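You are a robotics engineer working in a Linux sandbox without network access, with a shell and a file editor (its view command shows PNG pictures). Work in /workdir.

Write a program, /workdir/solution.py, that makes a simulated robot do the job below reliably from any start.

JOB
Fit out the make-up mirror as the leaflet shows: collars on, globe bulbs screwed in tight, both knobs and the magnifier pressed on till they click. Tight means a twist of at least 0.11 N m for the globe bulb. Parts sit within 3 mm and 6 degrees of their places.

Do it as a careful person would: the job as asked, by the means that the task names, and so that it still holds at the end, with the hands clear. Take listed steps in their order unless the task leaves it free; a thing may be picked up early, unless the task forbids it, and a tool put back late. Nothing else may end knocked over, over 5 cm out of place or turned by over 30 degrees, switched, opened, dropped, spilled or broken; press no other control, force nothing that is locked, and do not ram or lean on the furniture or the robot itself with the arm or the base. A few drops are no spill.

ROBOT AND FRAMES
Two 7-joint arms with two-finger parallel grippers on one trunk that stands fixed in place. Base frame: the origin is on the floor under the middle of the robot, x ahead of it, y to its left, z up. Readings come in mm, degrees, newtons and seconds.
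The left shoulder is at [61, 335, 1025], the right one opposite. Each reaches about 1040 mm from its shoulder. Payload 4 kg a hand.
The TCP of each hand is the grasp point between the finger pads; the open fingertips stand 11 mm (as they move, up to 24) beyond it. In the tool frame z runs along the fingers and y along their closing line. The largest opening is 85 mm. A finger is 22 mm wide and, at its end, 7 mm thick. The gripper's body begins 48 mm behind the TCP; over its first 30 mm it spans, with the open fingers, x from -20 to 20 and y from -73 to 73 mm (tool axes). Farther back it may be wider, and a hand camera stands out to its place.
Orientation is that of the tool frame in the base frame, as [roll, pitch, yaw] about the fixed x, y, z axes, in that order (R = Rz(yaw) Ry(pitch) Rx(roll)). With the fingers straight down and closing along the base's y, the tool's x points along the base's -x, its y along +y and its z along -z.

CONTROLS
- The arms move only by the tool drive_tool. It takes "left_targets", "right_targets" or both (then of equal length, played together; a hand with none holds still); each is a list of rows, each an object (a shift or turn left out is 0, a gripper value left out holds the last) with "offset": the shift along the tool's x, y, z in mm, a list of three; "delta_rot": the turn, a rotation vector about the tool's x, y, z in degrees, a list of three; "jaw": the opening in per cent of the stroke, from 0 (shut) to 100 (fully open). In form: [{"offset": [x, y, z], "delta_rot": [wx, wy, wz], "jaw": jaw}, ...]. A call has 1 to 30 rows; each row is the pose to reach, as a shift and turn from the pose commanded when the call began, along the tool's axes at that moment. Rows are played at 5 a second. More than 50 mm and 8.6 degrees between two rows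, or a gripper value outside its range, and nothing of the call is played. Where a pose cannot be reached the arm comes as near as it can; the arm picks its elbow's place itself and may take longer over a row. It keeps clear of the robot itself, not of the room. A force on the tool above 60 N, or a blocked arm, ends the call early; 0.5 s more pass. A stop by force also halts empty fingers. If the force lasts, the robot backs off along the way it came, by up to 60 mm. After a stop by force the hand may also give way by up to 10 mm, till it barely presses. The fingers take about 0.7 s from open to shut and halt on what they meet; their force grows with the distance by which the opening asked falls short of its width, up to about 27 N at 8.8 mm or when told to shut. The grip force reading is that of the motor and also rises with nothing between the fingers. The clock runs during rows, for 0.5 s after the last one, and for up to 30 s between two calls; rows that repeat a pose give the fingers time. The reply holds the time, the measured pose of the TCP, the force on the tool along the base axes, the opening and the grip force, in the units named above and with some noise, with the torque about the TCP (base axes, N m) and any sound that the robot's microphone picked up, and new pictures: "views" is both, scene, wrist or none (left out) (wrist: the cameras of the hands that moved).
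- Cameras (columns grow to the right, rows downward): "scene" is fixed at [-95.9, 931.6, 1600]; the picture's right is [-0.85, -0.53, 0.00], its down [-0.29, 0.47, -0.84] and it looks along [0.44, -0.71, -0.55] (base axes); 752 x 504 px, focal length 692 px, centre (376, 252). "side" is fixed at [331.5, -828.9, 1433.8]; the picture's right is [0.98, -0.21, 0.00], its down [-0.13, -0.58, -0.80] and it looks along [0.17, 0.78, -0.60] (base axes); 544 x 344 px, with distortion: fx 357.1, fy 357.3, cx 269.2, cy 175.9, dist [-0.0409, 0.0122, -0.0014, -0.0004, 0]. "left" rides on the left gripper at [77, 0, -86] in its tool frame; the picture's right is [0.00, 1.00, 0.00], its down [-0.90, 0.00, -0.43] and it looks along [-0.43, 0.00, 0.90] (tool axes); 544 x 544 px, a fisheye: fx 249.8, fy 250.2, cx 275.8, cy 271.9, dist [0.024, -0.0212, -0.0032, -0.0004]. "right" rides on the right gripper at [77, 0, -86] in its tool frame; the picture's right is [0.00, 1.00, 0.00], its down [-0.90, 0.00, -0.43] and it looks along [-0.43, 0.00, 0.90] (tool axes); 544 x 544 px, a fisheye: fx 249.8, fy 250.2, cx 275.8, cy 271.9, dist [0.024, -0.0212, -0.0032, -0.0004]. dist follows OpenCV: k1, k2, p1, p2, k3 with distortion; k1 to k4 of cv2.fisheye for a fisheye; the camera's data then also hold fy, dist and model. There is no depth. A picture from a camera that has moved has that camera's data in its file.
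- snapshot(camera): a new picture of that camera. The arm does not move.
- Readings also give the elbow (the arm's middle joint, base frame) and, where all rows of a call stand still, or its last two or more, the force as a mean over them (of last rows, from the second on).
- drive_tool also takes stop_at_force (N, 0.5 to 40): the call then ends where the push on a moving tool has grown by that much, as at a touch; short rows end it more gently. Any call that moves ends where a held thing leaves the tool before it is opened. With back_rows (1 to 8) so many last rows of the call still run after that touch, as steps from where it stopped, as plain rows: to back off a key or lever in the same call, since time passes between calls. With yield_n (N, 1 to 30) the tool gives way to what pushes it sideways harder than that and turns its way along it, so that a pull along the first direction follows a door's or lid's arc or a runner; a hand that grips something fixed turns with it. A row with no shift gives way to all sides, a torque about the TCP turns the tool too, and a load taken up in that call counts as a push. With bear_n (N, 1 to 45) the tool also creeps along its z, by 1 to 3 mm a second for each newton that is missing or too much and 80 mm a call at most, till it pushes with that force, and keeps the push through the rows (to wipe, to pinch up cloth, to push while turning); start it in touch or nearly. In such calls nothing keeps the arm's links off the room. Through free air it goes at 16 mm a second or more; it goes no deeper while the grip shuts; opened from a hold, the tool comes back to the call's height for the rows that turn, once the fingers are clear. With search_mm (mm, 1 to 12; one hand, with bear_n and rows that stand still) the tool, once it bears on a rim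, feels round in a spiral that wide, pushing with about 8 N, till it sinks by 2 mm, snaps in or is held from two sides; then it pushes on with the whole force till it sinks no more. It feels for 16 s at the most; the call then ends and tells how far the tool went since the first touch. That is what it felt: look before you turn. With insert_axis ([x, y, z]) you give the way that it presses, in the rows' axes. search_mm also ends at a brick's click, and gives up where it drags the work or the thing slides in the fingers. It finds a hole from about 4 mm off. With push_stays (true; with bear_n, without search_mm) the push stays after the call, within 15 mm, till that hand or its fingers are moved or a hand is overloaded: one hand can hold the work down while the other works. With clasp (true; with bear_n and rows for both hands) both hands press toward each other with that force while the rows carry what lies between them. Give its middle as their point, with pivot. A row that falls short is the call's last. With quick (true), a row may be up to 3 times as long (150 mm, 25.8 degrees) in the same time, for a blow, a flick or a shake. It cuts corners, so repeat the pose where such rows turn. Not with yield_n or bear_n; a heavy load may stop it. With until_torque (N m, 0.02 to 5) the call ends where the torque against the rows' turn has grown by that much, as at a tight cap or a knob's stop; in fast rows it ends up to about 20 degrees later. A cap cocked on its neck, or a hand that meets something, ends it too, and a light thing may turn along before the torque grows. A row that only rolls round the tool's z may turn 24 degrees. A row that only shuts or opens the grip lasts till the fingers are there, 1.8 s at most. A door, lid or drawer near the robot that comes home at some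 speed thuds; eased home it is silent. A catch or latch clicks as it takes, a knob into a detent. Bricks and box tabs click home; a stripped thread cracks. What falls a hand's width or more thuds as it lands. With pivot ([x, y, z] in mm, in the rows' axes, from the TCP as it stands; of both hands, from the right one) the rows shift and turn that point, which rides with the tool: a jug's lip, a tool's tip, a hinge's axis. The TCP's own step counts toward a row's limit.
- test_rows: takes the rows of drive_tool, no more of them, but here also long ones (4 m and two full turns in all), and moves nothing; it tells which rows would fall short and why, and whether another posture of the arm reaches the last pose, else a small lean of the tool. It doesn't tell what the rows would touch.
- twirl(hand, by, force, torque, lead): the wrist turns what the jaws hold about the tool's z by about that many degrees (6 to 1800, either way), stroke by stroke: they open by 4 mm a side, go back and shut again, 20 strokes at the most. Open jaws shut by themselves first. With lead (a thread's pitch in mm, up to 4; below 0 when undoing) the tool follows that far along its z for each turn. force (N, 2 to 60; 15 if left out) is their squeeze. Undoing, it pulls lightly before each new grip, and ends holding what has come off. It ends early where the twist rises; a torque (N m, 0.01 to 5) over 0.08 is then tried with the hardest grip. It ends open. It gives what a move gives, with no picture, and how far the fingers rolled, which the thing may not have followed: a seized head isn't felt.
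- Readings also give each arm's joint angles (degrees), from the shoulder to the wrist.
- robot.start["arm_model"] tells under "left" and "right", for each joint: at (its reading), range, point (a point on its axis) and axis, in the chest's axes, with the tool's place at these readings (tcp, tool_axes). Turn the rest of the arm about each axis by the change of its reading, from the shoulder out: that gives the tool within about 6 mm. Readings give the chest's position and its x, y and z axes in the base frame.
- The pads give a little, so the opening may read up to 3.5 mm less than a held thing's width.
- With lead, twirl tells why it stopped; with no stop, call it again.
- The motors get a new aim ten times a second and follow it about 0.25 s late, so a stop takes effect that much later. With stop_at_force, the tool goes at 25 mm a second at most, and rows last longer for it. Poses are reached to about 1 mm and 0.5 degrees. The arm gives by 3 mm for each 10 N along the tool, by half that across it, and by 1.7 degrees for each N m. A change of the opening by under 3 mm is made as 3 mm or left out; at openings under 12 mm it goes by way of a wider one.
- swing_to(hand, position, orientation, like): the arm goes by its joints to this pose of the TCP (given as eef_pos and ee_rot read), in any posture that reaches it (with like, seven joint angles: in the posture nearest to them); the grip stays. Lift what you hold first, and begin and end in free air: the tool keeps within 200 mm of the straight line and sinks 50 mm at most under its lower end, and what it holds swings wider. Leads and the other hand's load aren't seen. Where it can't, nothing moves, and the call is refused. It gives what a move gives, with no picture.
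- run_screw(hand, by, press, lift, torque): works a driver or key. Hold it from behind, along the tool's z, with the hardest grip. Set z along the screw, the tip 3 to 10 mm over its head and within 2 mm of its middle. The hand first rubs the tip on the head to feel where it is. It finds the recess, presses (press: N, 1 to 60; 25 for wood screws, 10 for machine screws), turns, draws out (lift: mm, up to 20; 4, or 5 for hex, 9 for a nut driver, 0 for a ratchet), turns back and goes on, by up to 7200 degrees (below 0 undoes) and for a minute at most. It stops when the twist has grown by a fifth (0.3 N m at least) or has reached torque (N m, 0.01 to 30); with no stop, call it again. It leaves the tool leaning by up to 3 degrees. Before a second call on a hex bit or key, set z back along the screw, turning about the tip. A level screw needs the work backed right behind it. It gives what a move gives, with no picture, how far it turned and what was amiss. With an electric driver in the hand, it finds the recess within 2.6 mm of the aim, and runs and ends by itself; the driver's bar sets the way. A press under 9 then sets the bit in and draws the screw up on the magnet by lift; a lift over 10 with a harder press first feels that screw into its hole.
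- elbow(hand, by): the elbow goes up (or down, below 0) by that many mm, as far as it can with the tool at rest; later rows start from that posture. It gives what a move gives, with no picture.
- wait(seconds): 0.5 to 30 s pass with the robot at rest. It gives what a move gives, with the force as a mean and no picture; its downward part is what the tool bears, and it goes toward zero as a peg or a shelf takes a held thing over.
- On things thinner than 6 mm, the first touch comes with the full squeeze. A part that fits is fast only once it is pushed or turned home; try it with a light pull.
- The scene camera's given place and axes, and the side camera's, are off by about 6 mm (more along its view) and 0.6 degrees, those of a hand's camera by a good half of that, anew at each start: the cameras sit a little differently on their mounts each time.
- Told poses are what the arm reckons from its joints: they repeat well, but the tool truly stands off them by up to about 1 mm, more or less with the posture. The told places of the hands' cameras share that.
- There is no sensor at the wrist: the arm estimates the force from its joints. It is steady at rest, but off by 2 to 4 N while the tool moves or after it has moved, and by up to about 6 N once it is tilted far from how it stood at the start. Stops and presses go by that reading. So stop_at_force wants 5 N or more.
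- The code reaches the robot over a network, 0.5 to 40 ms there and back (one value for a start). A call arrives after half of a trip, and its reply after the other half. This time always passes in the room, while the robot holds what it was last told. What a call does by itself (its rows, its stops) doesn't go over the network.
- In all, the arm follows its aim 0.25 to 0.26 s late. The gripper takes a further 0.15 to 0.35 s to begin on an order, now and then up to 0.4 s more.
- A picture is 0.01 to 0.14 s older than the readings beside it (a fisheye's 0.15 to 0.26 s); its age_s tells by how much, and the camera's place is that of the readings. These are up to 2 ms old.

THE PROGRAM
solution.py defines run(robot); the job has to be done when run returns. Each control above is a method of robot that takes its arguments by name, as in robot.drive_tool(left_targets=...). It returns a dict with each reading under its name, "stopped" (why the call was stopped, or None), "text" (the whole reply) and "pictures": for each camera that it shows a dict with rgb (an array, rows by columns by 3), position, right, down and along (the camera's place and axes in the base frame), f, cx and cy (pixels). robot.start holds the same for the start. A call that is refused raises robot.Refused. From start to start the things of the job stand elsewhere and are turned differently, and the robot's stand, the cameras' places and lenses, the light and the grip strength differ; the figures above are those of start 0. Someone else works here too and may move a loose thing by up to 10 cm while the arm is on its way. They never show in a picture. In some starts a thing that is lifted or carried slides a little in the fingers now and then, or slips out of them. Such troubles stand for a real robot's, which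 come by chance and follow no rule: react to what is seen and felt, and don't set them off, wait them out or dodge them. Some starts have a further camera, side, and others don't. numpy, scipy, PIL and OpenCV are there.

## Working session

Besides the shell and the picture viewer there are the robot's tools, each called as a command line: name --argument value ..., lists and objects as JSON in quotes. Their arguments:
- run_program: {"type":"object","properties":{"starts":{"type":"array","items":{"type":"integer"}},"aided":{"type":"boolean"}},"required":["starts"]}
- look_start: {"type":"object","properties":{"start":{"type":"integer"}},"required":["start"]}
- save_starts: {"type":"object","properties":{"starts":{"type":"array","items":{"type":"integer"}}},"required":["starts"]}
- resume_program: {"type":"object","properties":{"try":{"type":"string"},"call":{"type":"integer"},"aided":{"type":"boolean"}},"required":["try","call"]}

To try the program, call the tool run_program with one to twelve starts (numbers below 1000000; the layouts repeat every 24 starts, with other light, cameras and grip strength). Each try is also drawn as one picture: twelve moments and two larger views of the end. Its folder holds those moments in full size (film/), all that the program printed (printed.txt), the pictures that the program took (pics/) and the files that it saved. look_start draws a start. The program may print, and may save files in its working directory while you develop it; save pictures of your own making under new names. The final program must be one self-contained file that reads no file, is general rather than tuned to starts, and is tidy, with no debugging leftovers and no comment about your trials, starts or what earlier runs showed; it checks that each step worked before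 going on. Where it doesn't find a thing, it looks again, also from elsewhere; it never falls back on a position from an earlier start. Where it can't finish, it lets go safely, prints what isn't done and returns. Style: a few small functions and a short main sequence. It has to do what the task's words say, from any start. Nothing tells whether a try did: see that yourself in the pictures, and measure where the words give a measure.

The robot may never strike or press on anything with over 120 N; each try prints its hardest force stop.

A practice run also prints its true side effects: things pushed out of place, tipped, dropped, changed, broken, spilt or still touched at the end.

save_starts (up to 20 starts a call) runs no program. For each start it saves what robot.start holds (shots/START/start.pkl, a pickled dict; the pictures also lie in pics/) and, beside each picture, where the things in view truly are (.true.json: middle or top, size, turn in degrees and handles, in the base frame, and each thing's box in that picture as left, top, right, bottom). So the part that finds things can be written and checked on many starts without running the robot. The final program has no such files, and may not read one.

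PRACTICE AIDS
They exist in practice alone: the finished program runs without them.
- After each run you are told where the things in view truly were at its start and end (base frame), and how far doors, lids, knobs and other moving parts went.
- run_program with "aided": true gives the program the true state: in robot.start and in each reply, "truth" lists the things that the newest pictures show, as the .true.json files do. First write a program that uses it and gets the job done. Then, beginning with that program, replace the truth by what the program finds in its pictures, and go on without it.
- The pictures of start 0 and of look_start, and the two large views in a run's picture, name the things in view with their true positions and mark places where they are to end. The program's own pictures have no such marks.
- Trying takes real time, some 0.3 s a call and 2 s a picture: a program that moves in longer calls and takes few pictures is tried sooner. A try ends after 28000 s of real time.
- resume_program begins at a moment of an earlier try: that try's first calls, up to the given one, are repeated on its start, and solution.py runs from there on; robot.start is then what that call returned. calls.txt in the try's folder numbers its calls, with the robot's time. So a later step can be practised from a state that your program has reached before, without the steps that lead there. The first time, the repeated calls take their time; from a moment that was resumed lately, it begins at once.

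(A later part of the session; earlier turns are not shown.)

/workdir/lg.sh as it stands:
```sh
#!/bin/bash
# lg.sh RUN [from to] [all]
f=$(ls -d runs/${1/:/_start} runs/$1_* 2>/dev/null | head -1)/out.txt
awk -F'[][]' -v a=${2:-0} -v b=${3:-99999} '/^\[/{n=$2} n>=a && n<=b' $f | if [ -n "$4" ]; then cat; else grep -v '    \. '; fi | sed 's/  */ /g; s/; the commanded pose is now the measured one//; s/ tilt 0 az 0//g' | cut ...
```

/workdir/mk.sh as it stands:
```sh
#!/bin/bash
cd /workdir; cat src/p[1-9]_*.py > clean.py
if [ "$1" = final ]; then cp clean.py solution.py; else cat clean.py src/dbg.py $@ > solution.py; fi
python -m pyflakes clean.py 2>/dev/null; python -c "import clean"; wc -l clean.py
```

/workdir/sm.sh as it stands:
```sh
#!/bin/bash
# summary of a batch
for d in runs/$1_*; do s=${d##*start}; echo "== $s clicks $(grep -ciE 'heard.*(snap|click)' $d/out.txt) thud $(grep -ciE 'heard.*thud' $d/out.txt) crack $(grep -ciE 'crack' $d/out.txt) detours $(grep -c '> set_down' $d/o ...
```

```bash
cd /workdir; ./sm.sh 038; for s in 20036 20060; do ./lg.sh 038:$s | grep -B3 -A12 TROUBLE | head -70; done
```

```text
== 20024 clicks 3 thud 0 crack 0 detours 1 turned 907 906 903 902 904 903  
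== 20025 clicks 3 thud 0 crack 0 detours 1 turned 906 914 909 916 905 903  
== 20036 clicks 3 thud 0 crack 0 detours 2 turned 903 898 904 905 903 904  
     [62] TROUBLE the magnifier is no longer where it was
     [220] TROUBLE the left hand was stopped (stopped in row 3 (left hand): the held thing left the tool; the comma
== 20037 clicks 3 thud 0 crack 0 detours 4 turned 910 901 903 914 908 907  
== 20041 clicks 3 thud 0 crack 0 detours 1 turned 910 908 901 911 904 909  
== 20043 clicks 3 thud 0 crack 0 detours 1 turned 910 909 907 915 908 906  
== 20047 clicks 3 thud 0 crack 0 detours 1 turned 905 905 907 916 907 901  
     [198] TROUBLE the collar is no longer where it was
== 20060 clicks 3 thud 0 crack 0 detours 2 turned 902 908 908 919 909 905  
     [166] TROUBLE the left hand was stopped (stopped in row 3 (left hand): the held thing left the tool; the comma
     [255] TROUBLE the collar is not in the fingers
     [411] TROUBLE the left hand was stopped (stopped in row 3 (left hand): the held thing left the tool; the comma
== 20067 clicks 3 thud 0 crack 0 detours 1 turned 926 973 916 921 908 906  
 <magnifier [659.5 369.8 814.1] tilt 11 az 89 s 0.43>
[57] > pick (<magnifier [659.5 369.8 814.1] tilt 11 az 89 s 0.43>, left, <grip tilt 15 w 52 c 0.1>, R(lean 18 to -35 yaw 1), R(lean 15 to -30 yaw -30))
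[62] refine pick pic [11] <magnifier [658.3 372.4 814.1] tilt 11 az 89 s -0.09> moved [-1.2 2.5 0. ] 0.0 
[62] TROUBLE the magnifier is no longer where it was
[62] > recover magnifier(-98, 0)
[62] > free_hands
[81] register [12, 13, 14] [725.5 -30.1 0.2] moved [-0.1 -0.1 -0. ] n 17 [-0.8 -0.7 0.6 0.2 0.2 0.1]
[81] > scan [657.5 373.3 825. ]
[90] < scan pic 15 
 <collar [681.1 250.1 811.6] s 0.63> 
 <collar [616.3 250.3 811.9] s 0.61> 
 <knob [752.6 374.5 811. ] tilt 14 az 87 s 0.56> 
 <knob [719.8 326.4 812.9] s 0.53> 
 <magnifier [667. 434. 809.1] s 0.43>
[90] > scan [627.5 -30.4 843. ]
[101] < scan pic 17
--
 <collar [615.7 184.6 811.4] s 0.54>
[211] > pick (<collar [745.6 185. 810.5] s 0.61>, left, <grip tilt 30 w 36 c 0.6>, R(lean 30 to -10 yaw -10), R(lean 30 to -20 yaw -20))
[216] refine pick pic [36] <collar [745.6 184.4 810.5] s 0.57> moved [ 0. -0.6 0. ] 0.0 
[220] TROUBLE the left hand was stopped (stopped in row 3 (left hand): the held thing left the tool)
[220] > recover collar(95, 118)
[220] > free_hands
[240] register [37, 38, 39] [725.8 -30.2 0.2] moved [-0. 0.1 -0. ] n 26 [-0.8 -0.7 0.6 0.2 0.2 0.1]
[240] > scan [740.4 186. 825. ]
[249] < scan pic 40 
 <collar [680.7 184.9 810.7] s 0.62> 
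 <collar [680.2 250.2 811.4] s 0.61> 
 <collar [615.9 184.7 811.7] s 0.61> 
 <collar [775.2 263.3 811.7] s 0.61> 
 <collar [742. 173.1 811.5] s 0.60>
[249] > scan [820.4 88.1 839.5]
[259] < scan pic 42 
 <collar [615.1 184.3 811.8] s 0.59>
[157] > pick (<collar [744.5 184.8 811.2] s 0.66>, left, <grip tilt 30 w 36 c 0.6>, R(lean 30 to -10 yaw -10), R(lean 30 to -20 yaw -20))
[162] refine pick pic [26] <collar [744.3 184.1 811.2] s 0.68> moved [-0.2 -0.8 0. ] 0.0 
[166] TROUBLE the left hand was stopped (stopped in row 3 (left hand): the held thing left the tool)
[166] > recover collar(95, 118)
[166] > free_hands
[186] register [27, 28, 29] [724.7 -30.5 0.3] moved [ 0. 0. -0.1] n 24 [-0.9 -1.4 -3.7 -0.1 -0.3 0. ]
[186] > scan [739.8 185.5 825. ]
[195] < scan pic 30 
 <collar [679.2 249.3 812.6] s 0.67> 
 <collar [742.1 193.2 811.8] s 0.67> 
 <collar [773.9 263. 812.2] s 0.66> 
 <collar [679.5 184.6 811.3] s 0.66> 
 <collar [614.7 184.4 811.7] s 0.66>
[195] > scan [819. 88.1 839.5]
[205] < scan pic 32 
--
 <collar [774.2 263.8 811.8] s 0.64>
[247] > pick (<collar [679.5 184.9 811.4] s 0.66>, left, <grip tilt 20 w 36 c 0.2>, R(lean 20 to -10 yaw -10), R(lean 20 to -20 yaw -20))
[252] refine pick pic [41] <collar [679.8 184.4 811.4] s 0.65> moved [ 0.4 -0.4 0. ] 0.0 
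[255] TROUBLE the collar is not in the fingers
[255] > recover collar(20, 118)
[255] > free_hands
[274] register [42, 43, 44] [724.6 -30.6 0.4] moved [-0.3 0. -0. ] n 24 [-0.9 -1.4 -3.7 -0.1 -0.3 0. ]
[274] > scan [676.3 185.4 825. ]
[283] < scan pic 45 
 <collar [614.1 249.4 812.4] tilt 6 az 22 s 0.68> 
 <collar [614.9 184.7 811.1] s 0.67> 
 <collar [679.2 250.1 811.5] s 0.65> 
 <collar [774.3 263.7 811.8] s 0.64> 
 <collar [775.2 169.8 812.1] s 0.64>
[283] > scan [743.9 87.5 839.5]
[291] < scan pic 47 
--
 <collar [679.7 249.9 811. ] s 0.67>
[402] > pick (<collar [679.7 249.9 811. ] s 0.67>, left, <grip tilt 35 w 36 c 0.8>, R(lean 35 to -10 yaw -10), R(lean 35 to -40 yaw -40))
[407] refine pick pic [66] <collar [679.5 249.4 811. ] s 0.69> moved [-0.1 -0.5 0. ] 0.0 
[411] TROUBLE the left hand was stopped (stopped in row 3 (left hand): the held thing left the tool)
[411] > recover collar(20, -118)
[411] > free_hands
[431] register [67, 68, 69] [724.9 -30.7 0.3] moved [ 0.2 -0.3 -0. ] n 25 [-0.9 -1.4 -3.7 -0.1 -0.3 0. ]
[431] > scan [673.6 251. 825. ]
[440] < scan pic 70 
 <collar [678.6 258.7 811.6] s 0.66> 
 <collar [614.8 249.6 811.4] s 0.66>
[440] > scan [ 745.7 -148.5 839.5]
[451] < scan pic 72 
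 <bulb [ 747.6 -269.4 852.5] s 0.64> 
 <bulb [ 685.5 -211.7 825. ] tilt 94 az 41 s 0.58>
[451] > put_on collar(20, -118)
```

```bash
cd /workdir; cat src/p1_see.py src/p2_find.py; awk 'length>120' clean.py; grep -n -iE 'truth|open\(|pickle|start [0-9]|trial|debug' clean.py
```

```text
"""Fits out the make-up mirror: magnifier, knobs, collars, then bulbs. Lengths are in mm, angles in degrees."""
import re
from contextlib import suppress
from dataclasses import dataclass, replace
from itertools import product

import cv2
import numpy as np
from scipy.ndimage import maximum_filter1d
from scipy.optimize import least_squares
from scipy.spatial.transform import Rotation

UP = np.array([0.0, 0.0, 1.0])
RANDOM = np.random.default_rng(0)

# Heights above the floor.
TABLE, MAT, TRAY, FRAME = 800, 805, 825, 833
# Where the parts' centres belong, from the mirror's middle: x to its top, y to its left, z above the floor.
SOCKETS = [(x, y) for y in (118, -118) for x in (95, 20, -55)]
PLACES = {
    'magnifier': [(-98, 0, 843)],
    'knob': [(-100, -62, 842), (-100, 62, 842)],
    'collar': [(x, y, 839.5) for x, y in SOCKETS],
    'bulb': [(x, y, 879) for x, y in SOCKETS],
}
# The sockets, the spindles and the magnifier's ring, by their tops and radii.
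FIXTURES = [((x, y, 849), 11) for x, y in SOCKETS] + [((-100, -62, 846), 4), ((-100, 62, 846), 4), ((-98, 0, 840), 31)]
# Radius and half height of the parts. A bulb's centre is that of its globe; its axis points away from its base.
SIZES = {'magnifier': (26, 10), 'knob': (11.5, 8.5), 'collar': (18, 6.5), 'bulb': (20, 20)}
# A bulb as a chain of balls (place on the axis, radius), and the rings that show on its stem.
BALLS = np.array([(0, 20.2), (-21, 10.4), (-31, 6.5), (-34, 6.5), (-37, 6.5)])
STEM = np.array([(-41.5, 6.2), (-27.5, 6.5), (-27, 8.5), (-17, 11.2)])
# The visible edges of the other things, as cylinders (radius, from, to) along the axis.
EDGES = {
    'socket': [(10.8, -8, 7)],
    'magnifier': [(22.8, 10, 10), (26.2, -8, 9.5)],
    'knob': [(8.25, 8.7, 8.7), (11.5, -8.5, 7)],
    'collar': [(11, 6.5, 6.5), (17.2, 3.8, 6.2), (17.9, -6.5, 5)],
}
# The least evidence on which a thing is believed to be there.
SURE = {'socket': 0.4, 'magnifier': 0.3, 'knob': 0.38, 'collar': 0.3, 'bulb': 0.3, 'toppled': 0.42}
# The colours that tell a collar from a bare socket and the magnifier from its bare ring, as weights of R, G and B.
HUES = {'collar': (1, 0, -1), 'magnifier': (1, -2, 1)}
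# How far above its place a part rests when it misses its way in, and the force that takes it home.
FITS = {'magnifier': (7, 28), 'knob': (11, 22), 'collar': (16, 7), 'bulb': (7, 6)}
CLICKING, TOPPLING = ('magnifier', 'knob'), ('knob', 'collar')
# How much higher than a tight bulb one stands that is just set in, its sinking each turn, and one stroke of the hand.
THREAD, PITCH, STROKE = 7, 2.8, 80
# Spots from which the whole table round the mirror is seen.
SPOTS = [(x, y, 820) for y in (0, 140, -140, 280, -280, 420, -420, 550, -550) for x in (-85, 45, 160)
         if x < 160 or abs(y) > 215]


class Trouble(Exception):
    """A step did not work as it should."""


@dataclass(eq=False)
class Thing:
    kind: str
    centre: np.ndarray
    axis: np.ndarray
    score: float = 0.0


@dataclass(eq=False)
class Place:
    """A spot on the mirror, whether its part is on it, and whether that part is home: clicked, seated or tight."""
    kind: str
    spot: tuple
    filled: bool = False
    home: bool = False
    turned: float = 0.0

    def part(self, mirror):
        rise = max(THREAD - PITCH * self.turned / 360, 0) if self.kind == 'bulb' else 0
        return Thing(self.kind, on_mirror(mirror, self.spot) + rise * UP, UP)


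# ---------------------------------------------------------------- geometry

def dot(a, b):
    return np.einsum('...i,...i', a, b)


def length(v):
    return np.sqrt(dot(v, v))


def unit(v):
    return v / (length(v)[..., None] + 1e-9)


def angle(a, b):
    return np.degrees(np.arccos(np.clip(dot(unit(a), unit(b)), -1, 1)))


def bearing(v):
    return np.degrees(np.arctan2(v[..., 1], v[..., 0]))


def turn(vector):
    return Rotation.from_rotvec(vector, degrees=True).as_matrix()


def turn_vector(rotation):
    return Rotation.from_matrix(rotation).as_rotvec(degrees=True)


def swing(start, end):
    """The rotation vector of the shortest turn from one direction to another."""
    return unit(np.cross(start, end)) * angle(start, end)


def posture(heading, tilt):
    """Tool axes for fingers that point down and, by tilt, toward a heading, with the camera in front."""
    return turn(np.multiply.outer(heading, UP)) @ turn(np.multiply.outer(tilt, (0, -1, 0))) @ np.diag([1, -1, -1])


def short_of(position, rotation):
    """A hand position somewhat short of another, from which the camera sees past the fingers to their goal."""
    return position - 45 * unit(rotation[:, 0] * (1, 1, 0))


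def on_mirror(pose, points):
    """Takes points from the mirror's frame to the base frame; its pose is x, y and its turn."""
    return np.asarray(points, float) @ turn(pose[2] * UP).T + (pose[0], pose[1], 0)


def from_mirror(pose, points):
    return (points - (pose[0], pose[1], 0)) @ turn(pose[2] * UP)


def grid_around(spot, reach, step):
    steps = np.arange(-reach, reach + 1, step)
    return np.stack(np.meshgrid(spot[0] + steps, spot[1] + steps, 0.0, indexing='ij'), -1)[:, :, 0]


def fingertip(opening):
    """How far the fingertips stand beyond the TCP."""
    return 11 + 0.94 * (np.sqrt(57.15 ** 2 - (opening / 2 - 4.8) ** 2) - 43)


def hand_boxes(opening):
    """The hand as the surface points of boxes in the tool frame: fingers and palm, then camera and wrist."""
    y, z = opening / 2, fingertip(opening)
    finger = [(11, y, y + 7.5, z - 38, z), (14, y, y + 14, z - 42, z - 28), (14, y, y + 22, z - 48, z - 35),
              (20, y - 8, y + 32, z - 65, z - 43), (20, 15, 72, -100, -60)]
    boxes = [((-x, x), (side * a, side * b), (c, d)) for x, a, b, c, d in finger for side in (1, -1)]
    boxes += [((-30, 30), (-38, 38), (-105, -62)), ((-54, -32), (-17, 17), (-121, -85)),
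              ((40, 98), (-13, 13), (-116, -85)), ((0, 81), (-45, 45), (-171, -138)),
              ((-38, 38), (-30, 30), (-200, -104)), ((-44, 44), (-36, 36), (-350, -200))]
    grids = [np.stack(np.meshgrid(*[np.linspace(a, b, int(abs(b - a) / (5 - box[2][1] / 12)) + 2) for a, b in box]), -1)
             for box in boxes]
    return [grid[np.isclose(grid[..., None], box).any((-1, -2))] for grid, box in zip(grids, boxes)]


# ---------------------------------------------------------------- seeing

class View:
    """A picture of a hand's fisheye camera: its tints, its roughness and its edges, save for the hand and glare."""

    def __init__(self, picture, mount, position, rotation, opening):
        self.picture, self.rgb = picture, picture['rgb'].astype(np.float32)
        self.correct(mount)
        middle = round(picture['cx']), round(picture['cy'])
        self.free = cv2.circle(np.zeros(self.rgb.shape[:2], np.float32), middle, 255, 1, -1)
        for box in hand_boxes(opening)[:11]:
            pixels = self.pixel(position + box @ rotation.T).round().astype(np.int32)
            cv2.fillConvexPoly(self.free, cv2.convexHull(pixels), 0)
        blown_out = cv2.erode(np.float32(self.rgb.min(2) > 247), None, iterations=2)
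        self.free = cv2.erode(self.free, None) * (1 - blown_out)
        smooth = cv2.GaussianBlur(np.sqrt(self.rgb + 10), None, 0.7)
        gx, gy = (cv2.Scharr(smooth, -1, *order) / 32 for order in ((1, 0), (0, 1)))
        a, b = dot(gx, gx) - dot(gy, gy), 2 * dot(gx, gy)
        strongest = cv2.dilate(np.hypot(a, b), None)
        edges = [np.dstack([a, b, strongest + faint]) * (self.free / (strongest + faint))[..., None]
                 for faint in (0.03, 0.15)]
        self.sharp, self.blurred = edges[0], cv2.GaussianBlur(edges[1], None, 1.5)
        grey = 2 * np.log(smooth).mean(2)
        self.tint = 2 * np.log(smooth) - grey[..., None]
        self.rough = np.tanh(20 * cv2.GaussianBlur(abs(grey - cv2.GaussianBlur(grey, None, 2)), None, 1))

    def correct(self, mount):
        """Moves the told camera by a shift and a turn in its own axes."""
        u, _, v = np.linalg.svd(np.stack([self.picture[name] for name in ('right', 'down', 'along')], 1))
        self.eye = self.picture['position'] + u @ v @ mount[:3]
        self.axes = u @ v @ turn(mount[3:])

    def pixel(self, points):
        lens, local = self.picture, (points - self.eye) @ self.axes
        radius = length(local[..., :2]) + 1e-9
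        theta = np.minimum(np.arctan2(radius, local[..., 2]), 1.4)
        scale = theta * np.polyval([*lens['dist'][::-1], 1], theta ** 2) / radius
        return local[..., :2] * scale[..., None] * (lens['f'], lens['fy']) + (lens['cx'], lens['cy'])


def sample(image, pixels):
    return cv2.remap(image, pixels.astype(np.float32), None, cv2.INTER_LINEAR)


def circle(normal, toward):
    """The radial and tangent directions of points on circles round these normals."""
    side = unit(np.cross(normal, toward + (0.01, 0.02, 0)))
    front, phi = np.cross(side, normal), np.linspace(0, 2 * np.pi, 24, endpoint=False)[:, None] + 0.13
    return np.cos(phi) * front + np.sin(phi) * side, np.cos(phi) * side - np.sin(phi) * front


def outline(shape, centres, axes, eye):
    """Points on the edges that an eye sees of a shape at many poses, with their tangents and weights."""
    centres, axes = centres[:, None], axes[:, None]
    sight = eye - centres
    if shape == 'bulb':
        radial, tangents = circle(unit(sight), axes)
        return centres + BALLS[0, 1] * unit(radial + 20 * sight / dot(sight, sight)[..., None]), tangents, 1
    radial, tangents = circle(axes, sight)
    sides = np.resize((1, -1), (24, 1)) * unit(np.cross(axes, sight))
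    if shape in TOPPLING and abs(axes[..., 2].mean()) < 0.5:
        radius, half = SIZES[shape]
        ends = np.where((dot(radial, sight) > radius) == (dot(axes, sight) > 0), -half, half)[..., None]
        flanks = np.linspace(1 - half, half - 1, 12)[:, None] * axes + radius * sides[:, :12]
        points = np.hstack([(radius - 0.3) * radial + ends * axes, flanks])
        return centres + points, np.hstack([tangents, axes + 0 * flanks]), 1
    if shape in EDGES:
        rims = [radius * radial + axes * np.where(
                    (dot(radial, sight) > radius) == (dot(axes, sight) > high), low, high)[..., None]
                for radius, low, high in EDGES[shape]]
        return centres + np.hstack(rims), np.hstack([tangents] * len(rims)), 1
    along = np.linspace(-41, -18, 24)[:, None]
    flanks = along * axes + np.interp(along, *STEM.T) * sides
    points = np.hstack([height * axes + radius * radial for height, radius in STEM] + [flanks])
    facing, rays = dot(radial - axes / 2, sight) > 0, unit(points - sight)
    shown = np.hstack([facing] * len(STEM) + [np.ones_like(facing)])
    behind_globe = (length(np.cross(rays, sight)) < 20) & (dot(points, rays) > 0)
    return centres + points, np.hstack([tangents] * len(STEM) + [axes + 0 * flanks]), shown & ~behind_globe


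def evidence(views, shape, centres, axes, sharp=True):
    """For each pose, how well the pictures' edges follow the shape's: about 0.5 if well, below 0 if not at all."""
    scores = []
    for view in views:
        points, tangents, weights = outline(shape, centres, axes, view.eye)
        pixels = view.pixel(points)
        tx, ty = np.moveaxis(unit(view.pixel(points + tangents) - pixels), -1, 0)
        a, b, free = np.moveaxis(sample(view.sharp if sharp else view.blurred, pixels), -1, 0)
        scores.append((weights * (a * (ty * ty - tx * tx) - 2 * b * tx * ty - 0.15 * free)).mean(1))
    return np.mean(scores, 0)


def refine(views, thing, shift, lean):
    """The best fitting pose near that of the thing; shift and lean tell how far off that may be."""
    scale = np.r_[np.broadcast_to(shift, 3), np.full(3, np.radians(lean))]
    mean, spread = np.zeros(6), np.eye(6)
    for step in range(12):
        tries = mean + RANDOM.standard_normal((240, 6)) @ spread
        centres, axes = thing.centre + (tries * scale)[:, :3], unit(thing.axis + (tries * scale)[:, 3:])
        scores = evidence(views, thing.kind, centres, axes, sharp=step > 2) - 0.002 * dot(tries, tries)
        best = tries[np.argsort(-scores)[:24]]
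        spread = np.linalg.cholesky((best - mean).T @ (best - mean) / len(best) + 1e-6 * np.eye(6)).T
        mean = best.mean(0)
    centre, axis = thing.centre + (mean * scale)[:3], unit(thing.axis + (mean * scale)[3:])
    return Thing(thing.kind, centre, axis, evidence(views, thing.kind, centre[None], axis[None])[0])


def locate_mirror(view, marks):
    """The mirror's rough pose, at which the picture shows the most of its marks (kind and spot on the mirror)."""
    grid = grid_around((680, 0), 330, 3)
    maps = {(kind, z): np.array([evidence([view], kind, row + z * UP, UP + 0 * row, sharp=False) for row in grid])
            for kind, z in {(kind, spot[2]) for kind, spot in marks}}
    maps = {key: cv2.dilate(scores, None) for key, scores in maps.items()}
    best, pose = -np.inf, None
    for yaw in range(-40, 41):
        shifts = [(on_mirror((0, 0, yaw), spot)[:2] / 3).round().astype(int) for _, spot in marks]
        fit = np.mean([np.roll(maps[kind, spot[2]], -shift, (0, 1)) for (kind, spot), shift in zip(marks, shifts)], 0)
        if fit.max() > best:
            best, pose = fit.max(), np.r_[grid.reshape(-1, 3)[fit.argmax(), :2], yaw]
    return pose


def register(views, marks, pose, mount, leeway):
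    """The mirror's pose and the error of the camera's mount as the marks show them, and how many marks agree.

    The leeway tells how far the shift and turn of the mirror, and those of the mount, may be off.
    """
    def errors(x):
        for view in views:
            view.correct(x[3:])
        misses = [view.pixel(on_mirror(x, spot)) - pixel for view, spot, pixel in seen]
        return np.r_[np.ravel(misses), (x - start) / np.repeat(leeway, (2, 1, 3, 3))]

    best = start = np.r_[pose, mount]
    for shift in np.arange(leeway[0], 1, -3):
        fits = [(view, spot, refine([view], Thing(kind, on_mirror(best, spot), UP), (shift, shift, 0), 0))
                for view in views for kind, spot in marks]
        seen = [(view, spot, view.pixel(fit.centre)) for view, spot, fit in fits if fit.score > 0.7 * SURE[fit.kind]]
        best = least_squares(errors, best, loss='cauchy', f_scale=shift / 2).x
    return best[:3], best[3:], sum(length(errors(best)[:-9].reshape(-1, 2)) < 1.5)


def inner(view, image, centres, radius):
    """The mean of an image on a ring round each of some centres."""
    radial = circle(unit(view.eye - centres[0]), UP)[0][::3]
    return sample(image, view.pixel(centres[:, None] + radius * radial)).mean(1)


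def has_hue(view, thing):
    """Whether a part's side shows more of its colour than what lies round it."""
    radius = SIZES[thing.kind][0]
    pixels = view.pixel(thing.centre + np.multiply.outer((radius - 1.5, 1.5 * radius), circle(thing.axis, UP)[0]))
    side, around = sample(view.tint, pixels) @ HUES[thing.kind]
    return np.percentile(side, 80) > np.median(around) + 0.2


def is_real(views, thing, ground, share=1):
    """Whether a fit is good and not sunk in. A globe has to be smooth, a part on the mirror of its own colour."""
    floor = FRAME if ground(thing.centre) == FRAME else TABLE
    if thing.kind == 'bulb' and np.mean([inner(view, view.rough, thing.centre[None], 9) for view in views]) > 0.5:
        return False
    if thing.kind in HUES and floor == FRAME and not any(has_hue(view, thing) for view in views):
        return False
    return thing.score > share * SURE[thing.kind] and thing.centre[2] > floor + SIZES[thing.kind][1] - 5


def guesses(views, kind, ground, spot, reach, poses):
    """Where a thing may be within reach of a spot, for some heights over the ground and axes; the likeliest first."""
    grid = grid_around(spot, reach, 2.5)
    inside = length((grid - spot)[..., :2]) <= reach
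    points = grid[inside] + np.maximum(ground(grid[inside]), MAT - 2)[:, None] * UP
    things = []
    for height, axis in poses:
        scores = np.zeros(inside.shape, np.float32)
        scores[inside] = evidence(views, kind, points + height * UP, axis + 0 * points, sharp=False)
        peaks = ((scores == cv2.dilate(scores, np.ones((7, 7)))) & (scores > 0.03))[inside]
        things += [Thing(kind, p + height * UP, axis, s) for p, s in zip(points[peaks], scores[inside][peaks])]
    return sorted(things, key=lambda thing: -thing.score)


def find(views, kind, ground, spot, reach):
    """All globes or upright parts of a kind within reach of a spot."""
    poses = [(SIZES[kind][1] + rise, UP) for rise in ((0, 12, 28) if kind == 'bulb' else (0, 12))]
    fits = [refine(views, guess, (2, 2, 4), 12) for guess in guesses(views, kind, ground, spot, reach, poses)[:18]]
    return [fit for fit in fits if is_real(views, fit, ground)]


def find_toppled(views, kind, ground, spot, reach):
    """All flat parts of a kind that lie on their side within reach of a spot."""
    poses = [(SIZES[kind][0], axis) for axis in circle(UP, UP)[0][:12]]
    fits = [refine(views, guess, 2, 5) for guess in distinct(guesses(views, kind, ground, spot, reach, poses))[:12]]
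    return [top_ahead(views, fit) for fit in fits if fit.score > SURE['toppled'] and abs(fit.axis[2]) < 0.2]


def top_ahead(views, thing):
    """A toppled part with its axis toward its top: a knob's cap is as light as its side, its underside is darker."""
    view = max(views, key=lambda v: abs(thing.axis @ unit(v.eye - thing.centre)))
    (radius, half), sight = SIZES[thing.kind], unit(view.eye - thing.centre)
    near = thing.axis * np.sign(thing.axis @ sight)
    end, side = inner(view, view.rgb[..., 1] + 10, thing.centre + [half * near, 0.7 * radius * sight - 3 * near], 1.5)
    ahead = end > 0.7 * side if thing.kind == 'knob' else near[0] > 0
    return replace(thing, axis=near if ahead else -near)


def stem_scores(view, globe, axes):
    """How well each axis suits a bulb: its stem has edges and the globe's tint, and its base is rough."""
    pale = np.exp(-(length(view.tint - inner(view, view.tint, globe[None], 10)) / 0.12) ** 2)
    tinted = np.mean([inner(view, pale, globe + along * axes, 0.75 * radius) for along, radius in BALLS[1:]], 0)
    threaded = inner(view, pale * view.rough, globe - 34 * axes, 3)
    return 3 * evidence([view], 'stem', globe + 0 * axes, axes) + tinted + threaded


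def at_rest(views, thing, ground):
    """The thing as it rests: upright if it nearly is, and a lying bulb on the ground and turned as its stem shows."""
    if thing.kind != 'bulb':
        return replace(thing, axis=UP) if angle(thing.axis, UP) < 5 else thing
    if thing.centre[2] > max(ground(thing.centre) + 25, TRAY + 20):
        return replace(thing, axis=UP)
    axis = np.zeros(3)
    for spread, count in ((1, 1), (0.05, 60)):
        axes = unit(RANDOM.normal(axis, spread, (4000, 3)))
        axes = axes[(thing.centre - 42 * axes)[:, 2] > ground(thing.centre - 42 * axes) - 6]
        scores = sum(stem_scores(view, thing.centre, axes) for view in views)
        axis = unit(axes[np.argsort(-scores)[:count]].mean(0))
    sight = sum(view.eye - thing.centre for view in views)
    sunk = ground(thing.centre) + SIZES['bulb'][1] - thing.centre[2]
    return replace(thing, axis=axis, centre=thing.centre + (abs(sunk) < 4.5) * sunk * sight / sight[2])


def distinct(things):
    """The best of the things that overlap each other."""
    kept = []
    for thing in sorted(things, key=lambda t: -t.score):
        if all(length((thing.centre - other.centre)[:2]) > 20 for other in kept):
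            kept.append(thing)
    return kept
```

View /workdir/runs/038_start20043/film.png

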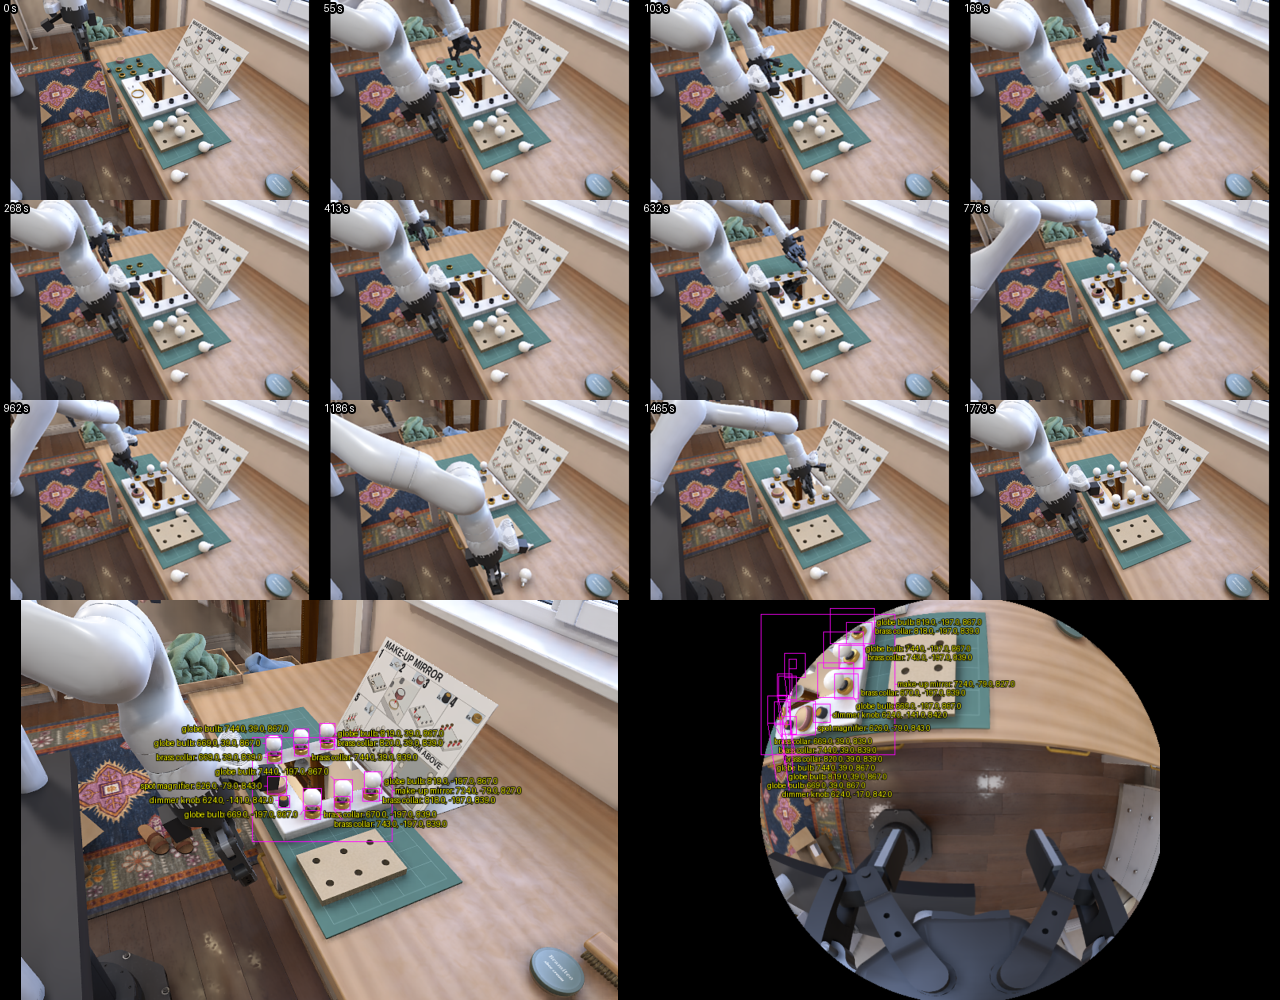

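```bash
cd /workdir; ./mk.sh final; cmp clean.py solution.py && md5sum solution.py; cp solution.py final_v7.py; grep -c . solution.py
```

```text
1080 clean.py
a9bd341fee6d6b9af79eb49f59233276  solution.py
894
```

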